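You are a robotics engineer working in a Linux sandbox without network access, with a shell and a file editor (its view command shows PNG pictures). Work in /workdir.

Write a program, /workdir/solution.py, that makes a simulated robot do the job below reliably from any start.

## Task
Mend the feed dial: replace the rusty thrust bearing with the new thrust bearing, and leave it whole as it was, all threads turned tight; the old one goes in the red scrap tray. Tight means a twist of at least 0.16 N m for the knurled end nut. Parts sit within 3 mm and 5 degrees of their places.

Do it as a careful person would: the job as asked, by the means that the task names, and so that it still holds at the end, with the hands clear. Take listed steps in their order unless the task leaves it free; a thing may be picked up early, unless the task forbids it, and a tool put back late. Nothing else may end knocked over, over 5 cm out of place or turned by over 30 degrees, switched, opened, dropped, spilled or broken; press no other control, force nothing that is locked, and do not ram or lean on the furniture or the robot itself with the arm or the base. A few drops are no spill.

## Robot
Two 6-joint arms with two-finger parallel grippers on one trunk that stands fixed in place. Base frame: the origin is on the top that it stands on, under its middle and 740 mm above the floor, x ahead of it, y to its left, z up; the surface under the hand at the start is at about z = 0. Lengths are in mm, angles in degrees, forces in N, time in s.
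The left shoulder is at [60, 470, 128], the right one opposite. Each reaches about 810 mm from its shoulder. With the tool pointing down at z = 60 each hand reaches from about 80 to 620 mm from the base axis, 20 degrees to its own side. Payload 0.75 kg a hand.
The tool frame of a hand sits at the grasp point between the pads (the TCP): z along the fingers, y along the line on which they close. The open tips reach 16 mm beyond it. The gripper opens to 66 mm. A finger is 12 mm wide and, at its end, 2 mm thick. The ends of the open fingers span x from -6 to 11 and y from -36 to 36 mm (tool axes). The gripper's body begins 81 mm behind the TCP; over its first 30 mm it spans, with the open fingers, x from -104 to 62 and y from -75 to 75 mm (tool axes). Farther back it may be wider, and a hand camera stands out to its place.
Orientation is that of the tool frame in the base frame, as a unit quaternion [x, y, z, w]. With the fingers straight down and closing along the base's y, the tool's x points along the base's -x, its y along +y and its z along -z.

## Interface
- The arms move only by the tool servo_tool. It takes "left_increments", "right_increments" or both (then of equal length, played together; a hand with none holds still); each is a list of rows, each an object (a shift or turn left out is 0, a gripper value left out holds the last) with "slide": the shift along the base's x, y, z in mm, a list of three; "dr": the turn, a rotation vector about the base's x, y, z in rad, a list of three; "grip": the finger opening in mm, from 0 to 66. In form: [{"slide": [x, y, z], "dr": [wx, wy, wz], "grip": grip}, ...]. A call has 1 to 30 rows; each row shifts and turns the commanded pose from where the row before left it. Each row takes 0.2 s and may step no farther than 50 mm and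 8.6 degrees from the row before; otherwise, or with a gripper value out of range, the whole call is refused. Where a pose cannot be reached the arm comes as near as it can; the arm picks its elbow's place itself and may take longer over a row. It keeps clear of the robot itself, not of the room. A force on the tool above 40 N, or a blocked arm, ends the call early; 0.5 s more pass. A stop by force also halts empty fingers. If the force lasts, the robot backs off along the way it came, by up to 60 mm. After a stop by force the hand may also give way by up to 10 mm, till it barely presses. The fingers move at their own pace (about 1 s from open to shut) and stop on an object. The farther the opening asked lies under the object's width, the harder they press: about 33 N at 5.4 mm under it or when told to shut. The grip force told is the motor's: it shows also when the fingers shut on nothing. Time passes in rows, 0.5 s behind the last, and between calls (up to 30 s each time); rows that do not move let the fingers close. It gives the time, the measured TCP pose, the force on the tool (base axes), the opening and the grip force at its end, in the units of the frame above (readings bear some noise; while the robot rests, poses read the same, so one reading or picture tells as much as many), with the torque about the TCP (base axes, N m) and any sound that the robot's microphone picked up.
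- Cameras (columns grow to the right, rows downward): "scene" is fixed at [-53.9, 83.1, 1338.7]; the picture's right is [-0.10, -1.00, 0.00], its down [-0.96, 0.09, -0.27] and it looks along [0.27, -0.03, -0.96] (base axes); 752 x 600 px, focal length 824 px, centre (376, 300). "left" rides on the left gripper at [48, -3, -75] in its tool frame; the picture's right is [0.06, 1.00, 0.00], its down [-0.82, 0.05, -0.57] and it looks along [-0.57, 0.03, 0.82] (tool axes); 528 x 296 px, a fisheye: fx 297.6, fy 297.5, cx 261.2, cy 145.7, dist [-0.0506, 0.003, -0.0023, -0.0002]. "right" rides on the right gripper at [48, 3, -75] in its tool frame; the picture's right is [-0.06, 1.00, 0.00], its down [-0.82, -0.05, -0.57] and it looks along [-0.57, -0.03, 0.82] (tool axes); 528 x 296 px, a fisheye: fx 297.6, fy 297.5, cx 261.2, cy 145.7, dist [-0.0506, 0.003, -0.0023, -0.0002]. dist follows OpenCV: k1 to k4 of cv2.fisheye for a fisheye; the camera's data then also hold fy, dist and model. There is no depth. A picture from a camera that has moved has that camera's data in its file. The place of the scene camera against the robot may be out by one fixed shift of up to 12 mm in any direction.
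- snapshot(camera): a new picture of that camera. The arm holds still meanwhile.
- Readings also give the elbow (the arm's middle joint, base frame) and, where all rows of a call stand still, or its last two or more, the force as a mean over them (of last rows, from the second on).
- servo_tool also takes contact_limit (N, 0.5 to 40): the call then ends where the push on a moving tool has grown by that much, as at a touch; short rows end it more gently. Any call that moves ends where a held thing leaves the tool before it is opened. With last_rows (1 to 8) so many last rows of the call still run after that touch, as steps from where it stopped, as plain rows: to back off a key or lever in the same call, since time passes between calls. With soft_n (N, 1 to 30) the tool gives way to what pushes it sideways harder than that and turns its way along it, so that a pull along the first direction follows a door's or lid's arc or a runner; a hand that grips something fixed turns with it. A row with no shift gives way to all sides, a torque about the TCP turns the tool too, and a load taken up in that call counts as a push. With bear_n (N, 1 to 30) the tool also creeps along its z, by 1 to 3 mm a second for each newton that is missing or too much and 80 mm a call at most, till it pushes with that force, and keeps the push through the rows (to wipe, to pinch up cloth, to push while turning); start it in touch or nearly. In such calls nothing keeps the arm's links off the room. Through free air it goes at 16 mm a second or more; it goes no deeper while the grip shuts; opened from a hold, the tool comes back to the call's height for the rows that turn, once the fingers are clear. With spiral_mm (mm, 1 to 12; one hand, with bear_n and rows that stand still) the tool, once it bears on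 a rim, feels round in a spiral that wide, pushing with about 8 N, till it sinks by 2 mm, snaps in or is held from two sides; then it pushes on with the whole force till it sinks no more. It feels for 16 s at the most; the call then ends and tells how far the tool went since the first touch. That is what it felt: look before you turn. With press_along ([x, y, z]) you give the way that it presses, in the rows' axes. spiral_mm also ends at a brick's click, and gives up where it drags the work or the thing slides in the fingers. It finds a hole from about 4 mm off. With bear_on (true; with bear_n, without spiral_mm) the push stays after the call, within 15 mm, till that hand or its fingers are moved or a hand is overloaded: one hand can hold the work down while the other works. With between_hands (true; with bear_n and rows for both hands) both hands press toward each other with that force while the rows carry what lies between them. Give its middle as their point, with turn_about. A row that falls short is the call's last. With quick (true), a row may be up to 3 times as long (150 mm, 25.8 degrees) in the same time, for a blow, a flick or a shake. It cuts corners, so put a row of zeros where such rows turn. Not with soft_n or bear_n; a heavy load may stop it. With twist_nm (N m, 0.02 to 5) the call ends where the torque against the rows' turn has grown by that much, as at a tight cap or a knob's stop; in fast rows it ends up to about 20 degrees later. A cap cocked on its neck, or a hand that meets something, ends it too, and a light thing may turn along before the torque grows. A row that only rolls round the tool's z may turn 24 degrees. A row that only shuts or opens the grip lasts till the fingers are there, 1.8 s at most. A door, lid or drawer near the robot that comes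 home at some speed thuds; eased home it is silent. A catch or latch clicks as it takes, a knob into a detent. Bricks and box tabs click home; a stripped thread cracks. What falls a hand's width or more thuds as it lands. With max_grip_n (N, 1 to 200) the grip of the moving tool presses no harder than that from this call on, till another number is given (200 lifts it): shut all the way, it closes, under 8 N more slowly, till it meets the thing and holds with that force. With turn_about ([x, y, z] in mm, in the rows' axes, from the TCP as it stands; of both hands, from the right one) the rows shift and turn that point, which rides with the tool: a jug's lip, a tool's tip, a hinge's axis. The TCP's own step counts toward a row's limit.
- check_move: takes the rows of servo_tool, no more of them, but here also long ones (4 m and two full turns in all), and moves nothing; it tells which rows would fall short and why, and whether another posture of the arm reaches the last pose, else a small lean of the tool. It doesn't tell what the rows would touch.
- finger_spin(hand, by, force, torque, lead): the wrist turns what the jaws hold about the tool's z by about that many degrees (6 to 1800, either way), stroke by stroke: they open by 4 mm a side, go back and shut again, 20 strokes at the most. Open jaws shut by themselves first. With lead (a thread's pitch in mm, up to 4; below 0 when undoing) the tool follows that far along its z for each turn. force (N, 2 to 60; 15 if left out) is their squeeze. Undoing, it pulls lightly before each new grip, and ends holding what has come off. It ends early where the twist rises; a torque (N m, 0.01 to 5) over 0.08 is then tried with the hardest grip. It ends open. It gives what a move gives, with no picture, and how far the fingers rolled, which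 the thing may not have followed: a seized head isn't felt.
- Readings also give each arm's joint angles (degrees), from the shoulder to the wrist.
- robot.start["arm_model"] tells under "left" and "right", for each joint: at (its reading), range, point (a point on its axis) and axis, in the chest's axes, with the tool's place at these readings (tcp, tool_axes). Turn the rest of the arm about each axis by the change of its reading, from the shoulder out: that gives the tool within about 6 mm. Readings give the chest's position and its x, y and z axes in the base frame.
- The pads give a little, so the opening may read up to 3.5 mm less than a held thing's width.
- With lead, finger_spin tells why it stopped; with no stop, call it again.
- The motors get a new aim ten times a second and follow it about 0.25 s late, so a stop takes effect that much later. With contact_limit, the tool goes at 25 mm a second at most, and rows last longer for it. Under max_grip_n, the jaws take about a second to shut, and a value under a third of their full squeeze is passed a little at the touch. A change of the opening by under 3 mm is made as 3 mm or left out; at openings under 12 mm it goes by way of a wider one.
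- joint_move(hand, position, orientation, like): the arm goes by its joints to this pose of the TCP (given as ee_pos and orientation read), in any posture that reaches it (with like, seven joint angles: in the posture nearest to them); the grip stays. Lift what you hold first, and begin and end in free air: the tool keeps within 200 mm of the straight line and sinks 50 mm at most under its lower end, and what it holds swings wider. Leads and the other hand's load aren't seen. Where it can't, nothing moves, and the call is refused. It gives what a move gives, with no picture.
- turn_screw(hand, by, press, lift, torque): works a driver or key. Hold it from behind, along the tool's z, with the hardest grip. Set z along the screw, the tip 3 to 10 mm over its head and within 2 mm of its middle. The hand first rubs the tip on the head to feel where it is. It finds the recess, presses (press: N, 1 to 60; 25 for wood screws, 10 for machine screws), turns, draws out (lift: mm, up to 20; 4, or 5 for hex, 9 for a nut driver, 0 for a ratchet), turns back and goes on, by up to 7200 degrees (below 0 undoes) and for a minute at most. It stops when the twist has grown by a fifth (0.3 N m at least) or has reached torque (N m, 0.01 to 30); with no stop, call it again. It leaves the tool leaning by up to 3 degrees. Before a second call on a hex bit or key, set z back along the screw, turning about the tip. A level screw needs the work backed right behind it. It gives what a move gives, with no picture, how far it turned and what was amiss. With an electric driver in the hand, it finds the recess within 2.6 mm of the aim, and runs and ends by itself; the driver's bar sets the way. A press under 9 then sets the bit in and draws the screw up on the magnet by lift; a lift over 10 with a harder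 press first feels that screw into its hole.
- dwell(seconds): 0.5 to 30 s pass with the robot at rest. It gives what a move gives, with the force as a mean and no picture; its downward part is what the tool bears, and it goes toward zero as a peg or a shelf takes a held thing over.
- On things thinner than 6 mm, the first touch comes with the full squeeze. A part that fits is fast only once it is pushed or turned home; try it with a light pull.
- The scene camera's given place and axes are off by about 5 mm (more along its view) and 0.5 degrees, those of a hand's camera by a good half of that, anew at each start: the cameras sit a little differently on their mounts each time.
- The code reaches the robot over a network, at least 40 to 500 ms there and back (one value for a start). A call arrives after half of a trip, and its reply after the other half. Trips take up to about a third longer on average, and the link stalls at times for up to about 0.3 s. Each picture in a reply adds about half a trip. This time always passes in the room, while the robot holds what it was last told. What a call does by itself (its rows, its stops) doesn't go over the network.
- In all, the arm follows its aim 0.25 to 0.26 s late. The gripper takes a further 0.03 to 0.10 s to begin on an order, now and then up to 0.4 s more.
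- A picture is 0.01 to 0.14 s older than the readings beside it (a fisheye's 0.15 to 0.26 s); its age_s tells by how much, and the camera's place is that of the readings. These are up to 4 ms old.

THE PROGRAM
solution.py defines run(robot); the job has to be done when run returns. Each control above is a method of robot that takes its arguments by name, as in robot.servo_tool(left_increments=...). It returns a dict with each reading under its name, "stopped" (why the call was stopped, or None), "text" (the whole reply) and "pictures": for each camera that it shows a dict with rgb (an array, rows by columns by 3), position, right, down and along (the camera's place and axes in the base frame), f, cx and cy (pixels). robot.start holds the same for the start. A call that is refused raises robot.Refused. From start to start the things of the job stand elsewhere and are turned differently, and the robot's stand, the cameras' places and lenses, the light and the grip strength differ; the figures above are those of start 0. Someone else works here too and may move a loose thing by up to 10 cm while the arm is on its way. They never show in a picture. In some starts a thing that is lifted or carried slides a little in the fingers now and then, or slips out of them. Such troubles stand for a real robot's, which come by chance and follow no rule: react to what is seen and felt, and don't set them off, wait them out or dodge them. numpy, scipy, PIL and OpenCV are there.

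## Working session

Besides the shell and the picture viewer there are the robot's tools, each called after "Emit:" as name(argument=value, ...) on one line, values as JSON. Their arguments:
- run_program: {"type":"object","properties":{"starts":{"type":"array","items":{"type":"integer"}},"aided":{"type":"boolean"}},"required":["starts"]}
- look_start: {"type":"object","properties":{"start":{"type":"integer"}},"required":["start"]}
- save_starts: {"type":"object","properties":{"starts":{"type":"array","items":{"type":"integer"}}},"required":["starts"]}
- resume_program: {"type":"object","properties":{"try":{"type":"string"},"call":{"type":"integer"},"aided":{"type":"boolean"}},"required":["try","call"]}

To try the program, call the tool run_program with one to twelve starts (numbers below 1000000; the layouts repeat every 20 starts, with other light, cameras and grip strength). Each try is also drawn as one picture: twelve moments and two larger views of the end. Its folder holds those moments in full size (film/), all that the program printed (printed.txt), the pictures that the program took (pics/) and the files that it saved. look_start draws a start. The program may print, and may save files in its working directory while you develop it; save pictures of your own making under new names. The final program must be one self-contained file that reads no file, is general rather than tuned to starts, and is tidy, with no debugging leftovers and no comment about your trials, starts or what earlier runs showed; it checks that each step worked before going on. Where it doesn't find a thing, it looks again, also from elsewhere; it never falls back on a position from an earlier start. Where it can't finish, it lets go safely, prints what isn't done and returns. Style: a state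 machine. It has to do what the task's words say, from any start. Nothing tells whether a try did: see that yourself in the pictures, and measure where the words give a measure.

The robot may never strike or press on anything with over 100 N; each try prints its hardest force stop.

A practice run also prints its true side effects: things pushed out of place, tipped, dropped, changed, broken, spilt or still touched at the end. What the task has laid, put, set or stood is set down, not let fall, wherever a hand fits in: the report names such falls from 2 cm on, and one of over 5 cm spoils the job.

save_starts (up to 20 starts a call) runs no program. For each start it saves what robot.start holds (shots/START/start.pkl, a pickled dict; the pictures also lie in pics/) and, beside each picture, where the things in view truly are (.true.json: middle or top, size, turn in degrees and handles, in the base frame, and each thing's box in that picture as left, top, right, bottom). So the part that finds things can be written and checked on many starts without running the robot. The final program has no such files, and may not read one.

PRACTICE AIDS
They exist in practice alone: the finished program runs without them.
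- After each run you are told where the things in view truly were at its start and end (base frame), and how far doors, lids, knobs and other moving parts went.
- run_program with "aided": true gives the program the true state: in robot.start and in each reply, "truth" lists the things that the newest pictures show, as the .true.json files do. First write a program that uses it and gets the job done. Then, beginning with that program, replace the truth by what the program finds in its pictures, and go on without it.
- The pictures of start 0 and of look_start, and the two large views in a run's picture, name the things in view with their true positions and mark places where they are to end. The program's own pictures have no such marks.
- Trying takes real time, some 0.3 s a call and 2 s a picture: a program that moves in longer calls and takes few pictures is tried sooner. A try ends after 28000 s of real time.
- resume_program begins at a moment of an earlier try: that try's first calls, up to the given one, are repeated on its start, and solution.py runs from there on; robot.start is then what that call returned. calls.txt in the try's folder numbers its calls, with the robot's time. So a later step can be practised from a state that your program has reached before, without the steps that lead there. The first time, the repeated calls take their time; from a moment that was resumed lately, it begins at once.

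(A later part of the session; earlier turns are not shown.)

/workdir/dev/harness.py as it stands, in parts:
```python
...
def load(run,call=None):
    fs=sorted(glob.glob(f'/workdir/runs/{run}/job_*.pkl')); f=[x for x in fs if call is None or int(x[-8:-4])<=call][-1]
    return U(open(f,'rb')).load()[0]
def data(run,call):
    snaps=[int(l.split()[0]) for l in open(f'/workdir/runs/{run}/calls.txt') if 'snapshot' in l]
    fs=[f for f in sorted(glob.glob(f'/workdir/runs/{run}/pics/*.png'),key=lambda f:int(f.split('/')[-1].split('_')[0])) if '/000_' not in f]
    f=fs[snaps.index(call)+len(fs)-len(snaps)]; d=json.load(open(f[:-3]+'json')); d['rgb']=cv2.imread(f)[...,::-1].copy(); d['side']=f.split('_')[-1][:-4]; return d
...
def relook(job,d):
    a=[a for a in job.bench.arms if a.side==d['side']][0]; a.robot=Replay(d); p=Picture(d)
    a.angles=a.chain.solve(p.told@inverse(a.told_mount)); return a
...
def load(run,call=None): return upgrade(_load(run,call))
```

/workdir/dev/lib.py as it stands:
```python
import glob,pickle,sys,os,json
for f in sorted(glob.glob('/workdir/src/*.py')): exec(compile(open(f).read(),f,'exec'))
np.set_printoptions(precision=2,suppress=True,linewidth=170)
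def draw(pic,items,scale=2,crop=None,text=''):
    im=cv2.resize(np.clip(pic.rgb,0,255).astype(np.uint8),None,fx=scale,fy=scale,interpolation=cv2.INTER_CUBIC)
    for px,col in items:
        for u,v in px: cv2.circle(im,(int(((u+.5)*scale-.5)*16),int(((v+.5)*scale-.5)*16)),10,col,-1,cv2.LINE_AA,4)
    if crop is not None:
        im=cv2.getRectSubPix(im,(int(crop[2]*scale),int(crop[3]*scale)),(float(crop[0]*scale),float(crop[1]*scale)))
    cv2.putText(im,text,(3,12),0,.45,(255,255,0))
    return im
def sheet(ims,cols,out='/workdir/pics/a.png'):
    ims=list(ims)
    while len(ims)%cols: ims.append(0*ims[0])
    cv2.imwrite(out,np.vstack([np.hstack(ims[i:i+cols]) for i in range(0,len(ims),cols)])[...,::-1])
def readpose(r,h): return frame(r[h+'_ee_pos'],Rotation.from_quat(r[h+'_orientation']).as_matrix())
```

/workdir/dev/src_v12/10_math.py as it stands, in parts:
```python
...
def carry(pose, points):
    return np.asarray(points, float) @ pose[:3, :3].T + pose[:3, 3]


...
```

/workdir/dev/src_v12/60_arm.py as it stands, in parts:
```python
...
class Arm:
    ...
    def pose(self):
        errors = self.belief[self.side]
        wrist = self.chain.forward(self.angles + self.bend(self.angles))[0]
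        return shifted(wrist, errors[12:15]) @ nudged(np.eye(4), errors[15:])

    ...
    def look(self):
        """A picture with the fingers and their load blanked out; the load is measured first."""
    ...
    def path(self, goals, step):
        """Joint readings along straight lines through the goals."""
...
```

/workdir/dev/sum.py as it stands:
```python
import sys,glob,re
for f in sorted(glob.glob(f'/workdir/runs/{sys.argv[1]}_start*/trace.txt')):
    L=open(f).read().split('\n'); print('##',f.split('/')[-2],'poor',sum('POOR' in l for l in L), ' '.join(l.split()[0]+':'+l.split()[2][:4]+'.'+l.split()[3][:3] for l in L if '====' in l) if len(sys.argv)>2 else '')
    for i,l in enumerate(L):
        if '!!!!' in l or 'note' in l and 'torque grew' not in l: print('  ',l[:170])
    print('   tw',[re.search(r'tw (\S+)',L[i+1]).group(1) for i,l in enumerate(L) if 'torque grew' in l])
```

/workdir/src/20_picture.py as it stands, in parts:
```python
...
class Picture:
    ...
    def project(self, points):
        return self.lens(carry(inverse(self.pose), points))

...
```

Emit:
run_program(starts=[351,350,349,357,358,359,360,361,362,363,364,375], aided=true)

```text
start 351: the program ran to its end; ended at 944 s after 693 calls; force stops 0; side effects: none; picture: runs/059_start351/film.png
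truly, at the start (base frame, mm): new thrust bearing middle [238.0, -48.0, 6.0], turned -35.0 degrees; graduated drum middle [370.0, -80.0, 93.0], turned -90.0 degrees; black lock ring middle [370.0, -80.0, 110.0], turned -90.0 degrees; ball crank middle [370.0, -86.0, 143.0], turned -90.0 degrees; knurled end nut middle [370.0, -80.0, 144.0], turned -90.0 degrees; red scrap tray top [387.0, 164.0, 4.0], turned 69.0 degrees; red scrap tray middle [387.0, 164.0, 13.0], turned -111.0 degrees; feed dial leaflet middle [603.0, -181.0, 133.0], turned -84.0 degrees; blue twist drill middle [300.0, 341.0, 30.0], turned -90.0 degrees; bronze reducing sleeve middle [438.0, 341.0, 30.0], turned -90.0 degrees; red bar stop middle [309.0, 397.0, 30.0], turned -90.0 degrees
truly, at the end (base frame, mm): new thrust bearing middle [370.0, -80.0, 76.0], turned -49.0 degrees; graduated drum middle [370.0, -80.0, 93.0], turned -90.0 degrees; black lock ring middle [370.0, -80.0, 110.0], turned 173.0 degrees; ball crank middle [370.0, -86.0, 143.0], turned -90.0 degrees; knurled end nut middle [370.0, -80.0, 144.0], turned -171.0 degrees; rusty thrust bearing middle [387.0, 162.0, 10.0], turned -36.0 degrees; red scrap tray top [387.0, 164.0, 4.0], turned 69.0 degrees; green countersink middle [309.0, 453.0, 30.0], turned -90.0 degrees; red bar stop middle [309.0, 397.0, 30.0], turned -90.0 degrees; yellow center drill middle [310.0, 509.0, 30.0], turned -90.0 degrees; blue twist drill middle [300.0, 341.0, 30.0], turned -90.0 degrees; tooling board middle [355.0, 425.0, 15.0], turned -90.0 degrees; bronze reducing sleeve middle [438.0, 453.0, 30.0], turned -90.0 degrees; bronze reducing sleeve middle [438.0, 397.0, 30.0], turned -90.0 degrees; bronze reducing sleeve middle [438.0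, 509.0, 30.0], turned -90.0 degrees; bronze reducing sleeve middle [438.0, 341.0, 30.0], turned -90.0 degrees
PARK: the lock ring has slipped out of the fingers
The feed dial has its new bearing, the nut is tight, and the old bearing is in the tray.
calls 693 clock 944.3 cpu 94

start 350: the program ran to its end; ended at 1192 s after 683 calls; force stops 0; side effects: none; picture: runs/059_start350/film.png
truly, at the start (base frame, mm): new thrust bearing middle [202.0, 66.0, 6.0], turned 152.0 degrees; graduated drum middle [320.0, -30.0, 93.0], turned -90.0 degrees; black lock ring middle [320.0, -30.0, 110.0], turned -90.0 degrees; ball crank middle [320.0, -36.0, 143.0], turned -90.0 degrees; knurled end nut middle [320.0, -30.0, 144.0], turned -90.0 degrees; rusty thrust bearing middle [320.0, -30.0, 76.0], turned -90.0 degrees; red scrap tray top [391.0, 215.0, 4.0], turned 98.0 degrees; red scrap tray middle [391.0, 215.0, 13.0], turned -82.0 degrees; blue twist drill middle [250.0, 391.0, 30.0], turned -90.0 degrees; bronze reducing sleeve middle [388.0, 391.0, 30.0], turned -90.0 degrees; red bar stop middle [259.0, 447.0, 30.0], turned -90.0 degrees; bronze reducing sleeve middle [388.0, 447.0, 30.0], turned -90.0 degrees; tooling board middle [305.0, 475.0, 15.0], turned -90.0 degrees; green countersink middle [259.0, 503.0, 30.0], turned -90.0 degrees; bronze reducing sleeve middle [388.0, 503.0, 30.0], turned -90.0 degrees
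truly, at the end (base frame, mm): graduated drum middle [320.0, -30.0, 93.0], turned -90.0 degrees; black lock ring middle [320.0, -30.0, 110.0], turned -91.0 degrees; ball crank middle [320.0, -36.0, 143.0], turned -90.0 degrees; knurled end nut middle [320.0, -30.0, 144.0], turned -169.0 degrees; rusty thrust bearing middle [393.0, 218.0, 10.0], turned -31.0 degrees; red scrap tray top [391.0, 215.0, 4.0], turned 98.0 degrees; tooling board middle [305.0, 475.0, 15.0], turned -90.0 degrees; bronze reducing sleeve middle [388.0, 447.0, 30.0], turned -90.0 degrees; bronze reducing sleeve middle [388.0, 391.0, 30.0], turned -90.0 degrees; red scrap tray middle [391.0, 215.0, 13.0], turned -82.0 degrees
The feed dial has its new bearing, the nut is tight, and the old bearing is in the tray.
calls 683 clock 1191.9 cpu 70

start 349: the program ran to its end; ended at 991 s after 650 calls; force stops 0; side effects: none; picture: runs/059_start349/film.png
truly, at the start (base frame, mm): new thrust bearing middle [299.0, -82.0, 6.0], turned 66.0 degrees; graduated drum middle [370.0, -30.0, 93.0], turned -90.0 degrees; black lock ring middle [370.0, -30.0, 110.0], turned -90.0 degrees; ball crank middle [370.0, -36.0, 143.0], turned -90.0 degrees; knurled end nut middle [370.0, -30.0, 144.0], turned -90.0 degrees; red scrap tray top [149.0, 41.0, 4.0], turned -122.0 degrees; red scrap tray middle [149.0, 41.0, 13.0], turned 58.0 degrees; feed dial leaflet middle [582.0, -8.0, 133.0], turned -78.0 degrees; blue twist drill middle [300.0, 391.0, 30.0], turned -90.0 degrees; bronze reducing sleeve middle [438.0, 391.0, 30.0], turned -90.0 degrees; red bar stop middle [309.0, 447.0, 30.0], turned -90.0 degrees
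truly, at the end (base frame, mm): new thrust bearing middle [370.0, -30.0, 76.0], turned 51.0 degrees; graduated drum middle [370.0, -30.0, 93.0], turned -90.0 degrees; black lock ring middle [370.0, -30.0, 110.0], turned -90.0 degrees; ball crank middle [370.0, -36.0, 143.0], turned -90.0 degrees; knurled end nut middle [370.0, -30.0, 144.0], turned 9.0 degrees; rusty thrust bearing middle [150.0, 38.0, 10.0], turned -15.0 degrees; red scrap tray top [148.0, 39.0, 4.0], turned -122.0 degrees; red bar stop middle [309.0, 447.0, 30.0], turned -90.0 degrees; blue twist drill middle [300.0, 391.0, 30.0], turned -90.0 degrees; green countersink middle [309.0, 503.0, 30.0], turned -90.0 degrees; yellow center drill middle [310.0, 559.0, 30.0], turned -90.0 degrees; tooling board middle [355.0, 475.0, 15.0], turned -90.0 degrees; bronze reducing sleeve middle [438.0, 447.0, 30.0], turned -90.0 degrees; bronze reducing sleeve middle [438.0, 391.0, 30.0], turned -90.0 degrees; bronze reducing sleeve middle [438.0, 503.0, 30.0], turned -90.0 degrees; bronze reducing sleeve middle [438.0, 559.0, 30.0], turned -90.0 degrees
The feed dial has its new bearing, the nut is tight, and the old bearing is in the tray.
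calls 650 clock 990.4 cpu 73

start 357: the program ran to its end; ended at 1058 s after 714 calls; force stops 0; side effects: none; picture: runs/059_start357/film.png
truly, at the start (base frame, mm): new thrust bearing middle [463.0, -43.0, 6.0], turned -151.0 degrees; graduated drum middle [370.0, -130.0, 93.0], turned -90.0 degrees; black lock ring middle [370.0, -130.0, 110.0], turned -90.0 degrees; ball crank middle [370.0, -136.0, 143.0], turned -90.0 degrees; knurled end nut middle [370.0, -130.0, 144.0], turned -90.0 degrees; rusty thrust bearing middle [370.0, -130.0, 76.0], turned -90.0 degrees; red scrap tray top [442.0, 112.0, 4.0], turned 68.0 degrees; yellow center drill middle [310.0, 459.0, 30.0], turned -90.0 degrees; green countersink middle [309.0, 403.0, 30.0], turned -90.0 degrees; red bar stop middle [309.0, 347.0, 30.0], turned -90.0 degrees; bronze reducing sleeve middle [438.0, 459.0, 30.0], turned -90.0 degrees; bronze reducing sleeve middle [438.0, 403.0, 30.0], turned -90.0 degrees; tooling board middle [355.0, 375.0, 15.0], turned -90.0 degrees; bronze reducing sleeve middle [438.0, 347.0, 30.0], turned -90.0 degrees; blue twist drill middle [300.0, 291.0, 30.0], turned -90.0 degrees; bronze reducing sleeve middle [438.0, 291.0, 30.0], turned -90.0 degrees
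truly, at the end (base frame, mm): graduated drum middle [370.0, -130.0, 93.0], turned -91.0 degrees; black lock ring middle [370.0, -130.0, 110.0], turned -91.0 degrees; ball crank middle [370.0, -136.0, 143.0], turned -92.0 degrees; knurled end nut middle [370.0, -130.0, 144.0], turned -1.0 degrees; rusty thrust bearing middle [440.0, 113.0, 10.0], turned -30.0 degrees; red scrap tray top [442.0, 112.0, 4.0], turned 68.0 degrees; green countersink middle [309.0, 403.0, 30.0], turned -90.0 degrees; yellow center drill middle [310.0, 459.0, 30.0], turned -90.0 degrees; red bar stop middle [309.0, 347.0, 30.0], turned -90.0 degrees; blue twist drill middle [300.0, 291.0, 30.0], turned -90.0 degrees; tooling board middle [355.0, 375.0, 15.0], turned -90.0 degrees; bronze reducing sleeve middle [438.0, 459.0, 30.0], turned -90.0 degrees; bronze reducing sleeve middle [438.0, 403.0, 30.0], turned -90.0 degrees; bronze reducing sleeve middle [438.0, 347.0, 30.0], turned -90.0 degrees; bronze reducing sleeve middle [438.0, 291.0, 30.0], turned -90.0 degrees
The feed dial has its new bearing, the nut is tight, and the old bearing is in the tray.
calls 714 clock 1057.6 cpu 79

start 358: the program ran to its end; ended at 1540 s after 772 calls; force stops 0; side effects: none; picture: runs/059_start358/film.png
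truly, at the start (base frame, mm): new thrust bearing middle [390.0, 81.0, 6.0], turned 93.0 degrees; graduated drum middle [370.0, -30.0, 93.0], turned -90.0 degrees; black lock ring middle [370.0, -30.0, 110.0], turned -90.0 degrees; ball crank middle [370.0, -36.0, 143.0], turned -90.0 degrees; knurled end nut middle [370.0, -30.0, 144.0], turned -90.0 degrees; red scrap tray top [269.0, 125.0, 4.0], turned 40.0 degrees; red scrap tray middle [269.0, 125.0, 13.0], turned -140.0 degrees; feed dial leaflet middle [587.0, -120.0, 133.0], turned -83.0 degrees; blue twist drill middle [300.0, 391.0, 30.0], turned -90.0 degrees; bronze reducing sleeve middle [438.0, 391.0, 30.0], turned -90.0 degrees; red bar stop middle [309.0, 447.0, 30.0], turned -90.0 degrees
truly, at the end (base frame, mm): new thrust bearing middle [370.0, -30.0, 76.0], turned -73.0 degrees; graduated drum middle [370.0, -30.0, 93.0], turned -90.0 degrees; black lock ring middle [370.0, -30.0, 110.0], turned -90.0 degrees; ball crank middle [370.0, -36.0, 143.0], turned -90.0 degrees; knurled end nut middle [370.0, -30.0, 144.0], turned 8.0 degrees; rusty thrust bearing middle [268.0, 128.0, 10.0], turned -75.0 degrees; red scrap tray top [269.0, 125.0, 4.0], turned 40.0 degrees; red bar stop middle [309.0, 447.0, 30.0], turned -90.0 degrees; blue twist drill middle [300.0, 391.0, 30.0], turned -90.0 degrees; green countersink middle [309.0, 503.0, 30.0], turned -90.0 degrees; yellow center drill middle [311.0, 559.0, 30.0], turned -90.0 degrees; tooling board middle [355.0, 475.0, 15.0], turned -90.0 degrees; bronze reducing sleeve middle [438.0, 391.0, 30.0], turned -90.0 degrees; red scrap tray middle [269.0, 125.0, 13.0], turned -140.0 degrees
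PARK: the crank has slipped out of the fingers
The feed dial has its new bearing, the nut is tight, and the old bearing is in the tray.
calls 772 clock 1539.9 cpu 306

start 359: the program ran to its end; ended at 1042 s after 692 calls; force stops 0; side effects: none; picture: runs/059_start359/film.png
truly, at the start (base frame, mm): new thrust bearing middle [293.0, 19.0, 6.0], turned 177.0 degrees; graduated drum middle [370.0, -80.0, 93.0], turned -90.0 degrees; black lock ring middle [370.0, -80.0, 110.0], turned -90.0 degrees; ball crank middle [370.0, -86.0, 143.0], turned -90.0 degrees; knurled end nut middle [370.0, -80.0, 144.0], turned -90.0 degrees; rusty thrust bearing middle [370.0, -80.0, 76.0], turned -90.0 degrees; red scrap tray top [241.0, 165.0, 4.0], turned -45.0 degrees; red scrap tray middle [241.0, 165.0, 13.0], turned 135.0 degrees; feed dial leaflet middle [572.0, -136.0, 133.0], turned -99.0 degrees; blue twist drill middle [300.0, 341.0, 30.0], turned -90.0 degrees; bronze reducing sleeve middle [438.0, 341.0, 30.0], turned -90.0 degrees; red bar stop middle [309.0, 397.0, 30.0], turned -90.0 degrees
truly, at the end (base frame, mm): new thrust bearing middle [370.0, -80.0, 76.0], turned 132.0 degrees; graduated drum middle [370.0, -80.0, 93.0], turned -90.0 degrees; black lock ring middle [370.0, -80.0, 110.0], turned -90.0 degrees; ball crank middle [370.0, -86.0, 143.0], turned -90.0 degrees; knurled end nut middle [370.0, -80.0, 144.0], turned 6.0 degrees; rusty thrust bearing middle [239.0, 166.0, 10.0], turned -119.0 degrees; red scrap tray top [241.0, 165.0, 4.0], turned -45.0 degrees; red bar stop middle [309.0, 397.0, 30.0], turned -90.0 degrees; green countersink middle [309.0, 453.0, 30.0], turned -90.0 degrees; blue twist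 drill middle [300.0, 341.0, 30.0], turned -90.0 degrees; yellow center drill middle [310.0, 509.0, 30.0], turned -90.0 degrees; tooling board middle [355.0, 425.0, 15.0], turned -90.0 degrees; bronze reducing sleeve middle [438.0, 453.0, 30.0], turned -90.0 degrees; bronze reducing sleeve middle [438.0, 397.0, 30.0], turned -90.0 degrees; bronze reducing sleeve middle [438.0, 509.0, 30.0], turned -90.0 degrees; bronze reducing sleeve middle [438.0, 341.0, 30.0], turned -90.0 degrees
SCRAP: the tray is not where it was
The feed dial has its new bearing, the nut is tight, and the old bearing is in the tray.
calls 692 clock 1042.3 cpu 76

start 360: the program ran to its end; ended at 1135 s after 671 calls; force stops 0; side effects: none; picture: runs/059_start360/film.png
truly, at the start (base frame, mm): new thrust bearing middle [262.0, -99.0, 6.0], turned 177.0 degrees; graduated drum middle [370.0, -30.0, 93.0], turned -90.0 degrees; black lock ring middle [370.0, -30.0, 110.0], turned -90.0 degrees; ball crank middle [370.0, -36.0, 143.0], turned -90.0 degrees; knurled end nut middle [370.0, -30.0, 144.0], turned -90.0 degrees; red scrap tray top [402.0, 232.0, 4.0], turned 7.0 degrees; red scrap tray middle [402.0, 232.0, 13.0], turned -173.0 degrees; feed dial leaflet middle [568.0, -98.0, 133.0], turned -103.0 degrees; blue twist drill middle [300.0, 391.0, 30.0], turned -90.0 degrees; bronze reducing sleeve middle [438.0, 391.0, 30.0], turned -90.0 degrees
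truly, at the end (base frame, mm): new thrust bearing middle [370.0, -30.0, 76.0], turned -98.0 degrees; graduated drum middle [370.0, -30.0, 93.0], turned -91.0 degrees; black lock ring middle [370.0, -30.0, 110.0], turned -90.0 degrees; ball crank middle [370.0, -36.0, 143.0], turned -90.0 degrees; knurled end nut middle [370.0, -30.0, 144.0], turned 18.0 degrees; rusty thrust bearing middle [402.0, 231.0, 10.0], turned -90.0 degrees; red scrap tray top [402.0, 232.0, 4.0], turned 7.0 degrees; red bar stop middle [309.0, 447.0, 30.0], turned -90.0 degrees; blue twist drill middle [300.0, 391.0, 30.0], turned -90.0 degrees; green countersink middle [309.0, 503.0, 30.0], turned -90.0 degrees; yellow center drill middle [311.0, 559.0, 30.0], turned -90.0 degrees; tooling board middle [355.0, 475.0, 15.0], turned -90.0 degrees; bronze reducing sleeve middle [438.0, 447.0, 30.0], turned -90.0 degrees; bronze reducing sleeve middle [438.0, 391.0, 30.0], turned -90.0 degrees; bronze reducing sleeve middle [438.0, 503.0, 30.0], turned -90.0 degrees; bronze reducing sleeve middle [438.0, 559.0, 30.0], turned -90.0 degrees
The feed dial has its new bearing, the nut is tight, and the old bearing is in the tray.
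calls 671 clock 1134.8 cpu 76

start 361: the program ran to its end; ended at 981 s after 700 calls; force stops 0; side effects: none; picture: runs/059_start361/film.png
truly, at the start (base frame, mm): new thrust bearing middle [191.0, -11.0, 6.0], turned 87.0 degrees; graduated drum middle [370.0, -30.0, 93.0], turned -90.0 degrees; black lock ring middle [370.0, -30.0, 110.0], turned -90.0 degrees; ball crank middle [370.0, -36.0, 143.0], turned -90.0 degrees; knurled end nut middle [370.0, -30.0, 144.0], turned -90.0 degrees; rusty thrust bearing middle [370.0, -30.0, 76.0], turned -90.0 degrees; red scrap tray top [359.0, 223.0, 4.0], turned 84.0 degrees; red scrap tray middle [359.0, 223.0, 13.0], turned -96.0 degrees; feed dial leaflet middle [588.0, -138.0, 133.0], turned -93.0 degrees; blue twist drill middle [300.0, 391.0, 30.0], turned -90.0 degrees; bronze reducing sleeve middle [438.0, 391.0, 30.0], turned -90.0 degrees; red bar stop middle [309.0, 447.0, 30.0], turned -90.0 degrees
truly, at the end (base frame, mm): new thrust bearing middle [370.0, -30.0, 76.0], turned 148.0 degrees; graduated drum middle [370.0, -30.0, 93.0], turned -90.0 degrees; black lock ring middle [370.0, -30.0, 110.0], turned -90.0 degrees; ball crank middle [370.0, -36.0, 143.0], turned -90.0 degrees; knurled end nut middle [370.0, -30.0, 144.0], turned 11.0 degrees; rusty thrust bearing middle [361.0, 222.0, 10.0], turned 15.0 degrees; red scrap tray top [359.0, 223.0, 4.0], turned 84.0 degrees; red bar stop middle [309.0, 447.0, 30.0], turned -90.0 degrees; blue twist drill middle [300.0, 391.0, 30.0], turned -90.0 degrees; green countersink middle [309.0, 503.0, 30.0], turned -90.0 degrees; yellow center drill middle [311.0, 559.0, 30.0], turned -90.0 degrees; tooling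 board middle [355.0, 475.0, 15.0], turned -90.0 degrees; bronze reducing sleeve middle [438.0, 391.0, 30.0], turned -90.0 degrees; bronze reducing sleeve middle [438.0, 503.0, 30.0], turned -90.0 degrees; bronze reducing sleeve middle [438.0, 559.0, 30.0], turned -90.0 degrees; red scrap tray middle [359.0, 223.0, 13.0], turned -96.0 degrees
The feed dial has its new bearing, the nut is tight, and the old bearing is in the tray.
calls 700 clock 980.8 cpu 96

start 362: the program ran to its end; ended at 957 s after 671 calls; force stops 0; side effects: none; picture: runs/059_start362/film.png
truly, at the start (base frame, mm): new thrust bearing middle [170.0, -88.0, 6.0], turned -46.0 degrees; graduated drum middle [370.0, -130.0, 93.0], turned -90.0 degrees; black lock ring middle [370.0, -130.0, 110.0], turned -90.0 degrees; ball crank middle [370.0, -136.0, 143.0], turned -90.0 degrees; knurled end nut middle [370.0, -130.0, 144.0], turned -90.0 degrees; rusty thrust bearing middle [370.0, -130.0, 76.0], turned -90.0 degrees; red scrap tray top [388.0, 58.0, 4.0], turned 96.0 degrees; yellow center drill middle [311.0, 459.0, 30.0], turned -90.0 degrees; green countersink middle [309.0, 403.0, 30.0], turned -90.0 degrees; red bar stop middle [309.0, 347.0, 30.0], turned -90.0 degrees; bronze reducing sleeve middle [438.0, 459.0, 30.0], turned -90.0 degrees; bronze reducing sleeve middle [438.0, 403.0, 30.0], turned -90.0 degrees; tooling board middle [355.0, 375.0, 15.0], turned -90.0 degrees; blue twist drill middle [300.0, 291.0, 30.0], turned -90.0 degrees; bronze reducing sleeve middle [438.0, 347.0, 30.0], turned -90.0 degrees; bronze reducing sleeve middle [438.0, 291.0, 30.0], turned -90.0 degrees
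truly, at the end (base frame, mm): graduated drum middle [370.0, -130.0, 93.0], turned -90.0 degrees; black lock ring middle [370.0, -130.0, 110.0], turned -90.0 degrees; ball crank middle [370.0, -136.0, 143.0], turned -90.0 degrees; knurled end nut middle [370.0, -130.0, 144.0], turned 0.0 degrees; rusty thrust bearing middle [387.0, 59.0, 10.0], turned -77.0 degrees; red scrap tray top [388.0, 58.0, 4.0], turned 96.0 degrees; red bar stop middle [309.0, 347.0, 30.0], turned -90.0 degrees; blue twist drill middle [300.0, 291.0, 30.0], turned -90.0 degrees; tooling board middle [355.0, 375.0, 15.0], turned -90.0 degrees; bronze reducing sleeve middle [438.0, 403.0, 30.0], turned -90.0 degrees; bronze reducing sleeve middle [438.0, 347.0, 30.0], turned -90.0 degrees; bronze reducing sleeve middle [438.0, 291.0, 30.0], turned -90.0 degrees
The feed dial has its new bearing, the nut is tight, and the old bearing is in the tray.
calls 671 clock 957.1 cpu 73

start 363: the program ran to its end; ended at 1099 s after 761 calls; force stops 0; side effects: none; picture: runs/059_start363/film.png
truly, at the start (base frame, mm): new thrust bearing middle [378.0, -164.0, 6.0], turned -58.0 degrees; graduated drum middle [370.0, -30.0, 93.0], turned -90.0 degrees; black lock ring middle [370.0, -30.0, 110.0], turned -90.0 degrees; ball crank middle [370.0, -36.0, 143.0], turned -90.0 degrees; knurled end nut middle [370.0, -30.0, 144.0], turned -90.0 degrees; red scrap tray top [340.0, 164.0, 4.0], turned 71.0 degrees; red scrap tray middle [340.0, 164.0, 13.0], turned -109.0 degrees; feed dial leaflet middle [608.0, -132.0, 133.0], turned -88.0 degrees; blue twist drill middle [300.0, 391.0, 30.0], turned -90.0 degrees; bronze reducing sleeve middle [438.0, 391.0, 30.0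], turned -90.0 degrees; red bar stop middle [309.0, 447.0, 30.0], turned -90.0 degrees
truly, at the end (base frame, mm): graduated drum middle [370.0, -30.0, 93.0], turned -90.0 degrees; black lock ring middle [370.0, -30.0, 110.0], turned -90.0 degrees; ball crank middle [370.0, -36.0, 143.0], turned -90.0 degrees; knurled end nut middle [370.0, -30.0, 144.0], turned -113.0 degrees; rusty thrust bearing middle [341.0, 166.0, 10.0], turned -39.0 degrees; red scrap tray top [340.0, 164.0, 4.0], turned 71.0 degrees; red bar stop middle [309.0, 447.0, 30.0], turned -90.0 degrees; blue twist drill middle [300.0, 391.0, 30.0], turned -90.0 degrees; tooling board middle [355.0, 475.0, 15.0], turned -90.0 degrees; bronze reducing sleeve middle [438.0, 391.0, 30.0], turned -90.0 degrees; red scrap tray middle [340.0, 164.0, 13.0], turned -109.0 degrees
UNSCREW: the end nut is not seen between the fingers
PULL_OFF: the crank has slipped out of the fingers
The feed dial has its new bearing, the nut is tight, and the old bearing is in the tray.
calls 761 clock 1099.4 cpu 109

start 364: the program ran to its end; ended at 1446 s after 787 calls; force stops 0; side effects: none; picture: runs/059_start364/film.png
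truly, at the start (base frame, mm): new thrust bearing middle [109.0, 45.0, 6.0], turned 63.0 degrees; graduated drum middle [320.0, -80.0, 93.0], turned -90.0 degrees; black lock ring middle [320.0, -80.0, 110.0], turned -90.0 degrees; ball crank middle [320.0, -86.0, 143.0], turned -90.0 degrees; knurled end nut middle [320.0, -80.0, 144.0], turned -90.0 degrees; red scrap tray top [341.0, 100.0, 4.0], turned 80.0 degrees; red scrap tray middle [341.0, 100.0, 13.0], turned -100.0 degrees; blue twist drill middle [250.0, 341.0, 30.0], turned -90.0 degrees; feed dial leaflet middle [598.0, -126.0, 133.0], turned -89.0 degrees; bronze reducing sleeve middle [388.0, 341.0, 30.0], turned -90.0 degrees; red bar stop middle [259.0, 397.0, 30.0], turned -90.0 degrees; bronze reducing sleeve middle [388.0, 397.0, 30.0], turned -90.0 degrees; tooling board middle [305.0, 425.0, 15.0], turned -90.0 degrees
truly, at the end (base frame, mm): new thrust bearing middle [320.0, -80.0, 76.0], turned 45.0 degrees; graduated drum middle [320.0, -80.0, 93.0], turned -90.0 degrees; black lock ring middle [320.0, -80.0, 110.0], turned -57.0 degrees; ball crank middle [320.0, -86.0, 143.0], turned -90.0 degrees; knurled end nut middle [320.0, -80.0, 144.0], turned -10.0 degrees; rusty thrust bearing middle [342.0, 102.0, 10.0], turned -5.0 degrees; red scrap tray top [341.0, 100.0, 4.0], turned 80.0 degrees; green countersink middle [259.0, 453.0, 30.0], turned -90.0 degrees; red bar stop middle [259.0, 397.0, 30.0], turned -90.0 degrees; yellow center drill middle [260.0, 509.0, 30.0], turned -90.0 degrees; blue twist drill middle [250.0, 341.0, 30.0], turned -90.0 degrees; tooling board middle [305.0, 425.0, 15.0], turned -90.0 degrees; bronze reducing sleeve middle [388.0, 453.0, 30.0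], turned -90.0 degrees; bronze reducing sleeve middle [388.0, 397.0, 30.0], turned -90.0 degrees; bronze reducing sleeve middle [388.0, 509.0, 30.0], turned -90.0 degrees; bronze reducing sleeve middle [388.0, 341.0, 30.0], turned -90.0 degrees
PARK: the lock ring has slipped out of the fingers
PICK_UP: the new bearing is not seen where it was
The feed dial has its new bearing, the nut is tight, and the old bearing is in the tray.
calls 787 clock 1445.5 cpu 95

start 375: the program ran to its end; ended at 941 s after 677 calls; force stops 0; side effects: none; picture: runs/059_start375/film.png
truly, at the start (base frame, mm): new thrust bearing middle [269.0, 108.0, 6.0], turned 29.0 degrees; graduated drum middle [320.0, 20.0, 93.0], turned -90.0 degrees; black lock ring middle [320.0, 20.0, 110.0], turned -90.0 degrees; ball crank middle [320.0, 14.0, 143.0], turned -90.0 degrees; knurled end nut middle [320.0, 20.0, 144.0], turned -90.0 degrees; rusty thrust bearing middle [320.0, 20.0, 76.0], turned -90.0 degrees; red scrap tray top [395.0, 181.0, 4.0], turned 69.0 degrees; red scrap tray middle [395.0, 181.0, 13.0], turned -111.0 degrees; blue twist drill middle [250.0, 441.0, 30.0], turned -90.0 degrees; bronze reducing sleeve middle [388.0, 441.0, 30.0], turned -90.0 degrees; red bar stop middle [259.0, 497.0, 30.0], turned -90.0 degrees; bronze reducing sleeve middle [388.0, 497.0, 30.0], turned -90.0 degrees; feed dial leaflet middle [585.0, -29.0, 133.0], turned -89.0 degrees
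truly, at the end (base frame, mm): graduated drum middle [320.0, 20.0, 93.0], turned -90.0 degrees; black lock ring middle [320.0, 20.0, 110.0], turned -90.0 degrees; ball crank middle [320.0, 14.0, 143.0], turned -90.0 degrees; knurled end nut middle [320.0, 20.0, 144.0], turned -25.0 degrees; rusty thrust bearing middle [393.0, 184.0, 10.0], turned -46.0 degrees; red scrap tray top [395.0, 181.0, 4.0], turned 69.0 degrees; blue twist drill middle [250.0, 441.0, 30.0], turned -90.0 degrees; red bar stop middle [259.0, 497.0, 30.0], turned -90.0 degrees; bronze reducing sleeve middle [388.0, 441.0, 30.0], turned -90.0 degrees; bronze reducing sleeve middle [388.0, 497.0, 30.0], turned -90.0 degrees; tooling board middle [305.0, 525.0, 15.0], turned -90.0 degrees; bronze reducing sleeve middle [388.0, 553.0, 30.0], turned -90.0 degrees; bronze reducing sleeve middle [388.0, 609.0, 30.0], turned -90.0 degrees; red scrap tray middle [395.0, 181.0, 13.0], turned -111.0 degrees
PULL_OFF: the drum has slipped out of the fingers
The feed dial has its new bearing, the nut is tight, and the old bearing is in the tray.
calls 677 clock 940.8 cpu 82
```

```bash
cd /workdir && python dev/sum.py 059 | cut -c1-150; grep -E "lock ring" runs/059_start364/trace.txt | cut -c1-130; grep -E "lock ring" runs/059_start351/trace.txt | cut -c1-130
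```

```text
## 059_start349 poor 8 
   tw ['0.26', '0.25']
## 059_start350 poor 9 
   tw ['0.34', '0.23']
## 059_start351 poor 45 
   #200    note stopped in row 7 (right hand): the held thing left the tool; the commanded pose is now the measured one ['heard: thud', 'stopped in ro
   #200 !!!! Setback('the lock ring has slipped out of the fingers')
   tw ['0.34', '0.14']
## 059_start357 poor 17 
   tw ['0.32', '0.17']
## 059_start358 poor 537 
   #167    note stopped in row 5 (right hand): the held thing left the tool; the commanded pose is now the measured one ['stopped in row 5 (right hand
   #167 !!!! Setback('the crank has slipped out of the fingers')
   #344    note None ['left hand out of reach, approached as far as the arm can: row 27 (row 27: the arm is stretched; short by 5.0 mm and 4.0 degrees
   tw ['0.32', '0.21']
## 059_start359 poor 18 
   #311 !!!! Setback('the tray is not where it was')
   tw ['0.33', '0.23']
## 059_start360 poor 9 
   #382    note None ['right hand out of reach, approached as far as the arm can: row 22 (row 22: the arm is stretched; short by 4.0 mm and 2.0 degree
   tw ['0.34', '0.26']
## 059_start361 poor 52 
   tw ['0.32', '0.19']
## 059_start362 poor 6 
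   tw ['0.34', '0.21']
## 059_start363 poor 21 
   #128    note stopped in row 10 (right hand): the held thing left the tool; the commanded pose is now the measured one ['heard: thud', 'stopped in r
   #134 !!!! Setback('the end nut is not seen between the fingers')
   #177    note stopped in row 1 (right hand): the held thing left the tool; the commanded pose is now the measured one ['stopped in row 1 (right hand
   #177 !!!! Setback('the crank has slipped out of the fingers')
   tw ['0.36', '0.23']
## 059_start364 poor 58 
   #201    note stopped in row 7 (right hand): the held thing left the tool; the commanded pose is now the measured one ['stopped in row 7 (right hand
   #201 !!!! Setback('the lock ring has slipped out of the fingers')
   #367 !!!! Setback('the new bearing is not seen where it was')
   tw ['0.33', '0.25']
## 059_start375 poor 22 
   #234    note stopped in row 3 (left hand): the held thing left the tool; the commanded pose is now the measured one ['stopped in row 3 (left hand):
   #234 !!!! Setback('the drum has slipped out of the fingers')
   #478    note None ['the left tool went since the first touch: [-0.3, 0.5, -0.6]']
   tw ['0.37', '0.09']
#178 ==== PULL_OFF lock ring t 343.2
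#182    on dial lock ring True z 104.0 yaw 0.0 ([320.0, -80.0, 110.0], -90.0, 0)
#199 ==== PARK lock ring t 379.2
#201 !!!! Setback('the lock ring has slipped out of the fingers')
#201 ==== RECOVER lock ring t 385.2
#211 ==== SEARCH lock ring t 403.0
#215    POOR lock ring
#215    POOR lock ring
#215    POOR lock ring
#215    POOR lock ring
#215    POOR lock ring
#215    POOR lock ring
#215    POOR lock ring
#215    POOR lock ring
#215    POOR lock ring
#215    POOR lock ring
#215    POOR lock ring
#215    POOR lock ring
#215    POOR lock ring
#215    POOR lock ring
#215    POOR lock ring
#215    POOR lock ring
#215    POOR lock ring
#215    POOR lock ring
#215    POOR lock ring
#215    POOR lock ring
#215    POOR lock ring
#215    POOR lock ring
#215    POOR lock ring
#215    POOR lock ring
#215    POOR lock ring
#215    POOR lock ring
#215    POOR lock ring
#215    POOR lock ring
#215    POOR lock ring
#215    POOR lock ring
#215    POOR lock ring
#215    POOR lock ring
#215    POOR lock ring
#215    POOR lock ring
#215    POOR lock ring
#215    POOR lock ring
#215    POOR lock ring
#215    POOR lock ring
#215    POOR lock ring
#215    POOR lock ring
#215    POOR lock ring
#215    POOR lock ring
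#215    leads lock ring [(59, [156.0, -118.0]), (75, [156.0, -117.0]), (82, [153.0, -123.0])] ([160.0, -122.0, 6.0], -56.0, 0)
#215 ==== IDENTIFY lock ring t 408.3
#218    POOR lock ring
#218    close lock ring True TABLE pitch 0 [ 156.34 -117.06    0.  ] 0 ([160.0, -122.0, 6.0], -56.0, 0)
#221    POOR lock ring
#221    close lock ring True TABLE pitch 0 [ 156.76 -117.36    0.  ] 0 ([160.0, -122.0, 6.0], -56.0, 0)
#536 ==== PICK_UP lock ring t 991.8
#540    on table lock ring True pitch 0 [ 157.16 -117.74    0.  ] 0.0 ([160.0, -122.0, 6.0], -56.0, 0)
#545    on table lock ring True pitch 0 [ 157.08 -117.91    0.  ] 0.0 ([160.0, -122.0, 6.0], -56.0, 0)
#548    on table lock ring True pitch 0 [ 156.94 -117.71    0.  ] 0.0 ([160.0, -122.0, 6.0], -56.0, 0)
#550 ==== PUT_ON lock ring t 1017.2
#553    load lock ring in hand [ 2.43  0.05 18.  ] tilt [0.01 0.17] at [270.28 -62.4  186.66] yaw 0.1 true ([272.0, -66.0, 194.0],
#556    load lock ring in hand [ 2.37  0.06 17.99] tilt [-0.02  0.15] at [363.53 -87.94 187.62] yaw 0.2 true ([366.0, -92.0, 195.0
#562    load lock ring in hand [ 2.37 -0.1  18.02] tilt [-0.    0.15] at [317.07 -76.45 157.44] yaw 0.1 true ([320.0, -80.0, 165.0
#584    on dial lock ring True z 104.0 yaw 0.1 ([320.0, -80.0, 110.0], -57.0, 0)
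#174 ==== PULL_OFF lock ring t 249.8
#178    on dial lock ring True z 104.0 yaw 0.0 ([370.0, -80.0, 110.0], -90.0, 0)
#199 ==== PARK lock ring t 279.8
#200 !!!! Setback('the lock ring has slipped out of the fingers')
#200 ==== RECOVER lock ring t 282.8
#200 ==== SEARCH lock ring t 282.8
#204    POOR lock ring
#204    POOR lock ring
#204    POOR lock ring
#204    POOR lock ring
#204    POOR lock ring
#204    POOR lock ring
#204    POOR lock ring
#204    POOR lock ring
#204    POOR lock ring
#204    POOR lock ring
#204    POOR lock ring
#204    POOR lock ring
#204    POOR lock ring
#204    POOR lock ring
#204    POOR lock ring
#204    POOR lock ring
#204    POOR lock ring
#204    POOR lock ring
#204    POOR lock ring
#204    POOR lock ring
#204    POOR lock ring
#204    POOR lock ring
#204    POOR lock ring
#204    POOR lock ring
#204    POOR lock ring
#204    POOR lock ring
#204    POOR lock ring
#204    POOR lock ring
#204    POOR lock ring
#204    POOR lock ring
#204    POOR lock ring
#204    POOR lock ring
#204    POOR lock ring
#204    POOR lock ring
#204    leads lock ring [(62, [205.0, -111.0]), (70, [210.0, -110.0]), (71, [200.0, -108.0])] ([209.0, -107.0, 6.0], -152.0, 180)
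#204 ==== IDENTIFY lock ring t 286.7
#207    POOR lock ring
#207    close lock ring True TABLE pitch 0 [ 206.05 -111.22    0.  ] 34 ([209.0, -107.0, 6.0], -152.0, 180)
#210    POOR lock ring
#210    close lock ring True TABLE pitch 0 [ 206.81 -111.47    0.  ] 34 ([209.0, -107.0, 6.0], -152.0, 180)
#459 ==== PICK_UP lock ring t 625.4
#463    on table lock ring True pitch 0 [ 207.21 -109.86    0.  ] 34.5 ([209.0, -107.0, 6.0], -152.0, 180)
#467    on table lock ring True pitch 0 [ 207.56 -109.48    0.  ] 34.5 ([209.0, -107.0, 6.0], -152.0, 180)
#474    on table lock ring True pitch 0 [ 207.54 -109.19    0.  ] 34.5 ([209.0, -107.0, 6.0], -152.0, 180)
#476 ==== PUT_ON lock ring t 646.6
#479    load lock ring in hand [ 2.88 -0.22 20.06] tilt [-0.3  -0.04] at [333.51 -48.3  185.05] yaw -0.2 true ([335.0, -46.0, 191.
#482    load lock ring in hand [ 2.89 -0.16 20.07] tilt [-0.29 -0.03] at [ 402.89 -117.7   184.91] yaw 0.1 true ([405.0, -115.0, 1
#487    load lock ring in hand [ 2.89 -0.21 20.05] tilt [-0.28 -0.03] at [367.71 -83.68 159.01] yaw -0.2 true ([369.0, -81.0, 166.
#506    on dial lock ring True z 104.0 yaw -0.1 None
```

```bash
cd /workdir && cat > dev/t80.py <<'E'
import sys; sys.path.insert(0,'/workdir/dev')
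from harness import *
ims=[]
for run,ref,cs in (('059_start364',536,(218,221,540,545,548)),('059_start351',459,(207,210,463,467,474))):
    job=load(run,ref); b=job.bench
    for c in cs:
        a=relook(job,data(run,c)); a.load=None; p=a.look()
        u,v=p.project(carry(b.ring.on_table,6*EZ)); dist=norm(p.pose[:3,3]-b.ring.on_table[:3,3])
        h=int(28*297/dist)
        im=cv2.getRectSubPix(p.rgb,(2*h,2*h),(float(u),float(v)))
        im=cv2.resize(im,(380,380),interpolation=cv2.INTER_CUBIC)
        ims.append((255*np.clip(im/110,0,1)**0.8).astype(np.uint8))
sheet(ims,5)
E
python dev/t80.py
```

```text
(no output)
```

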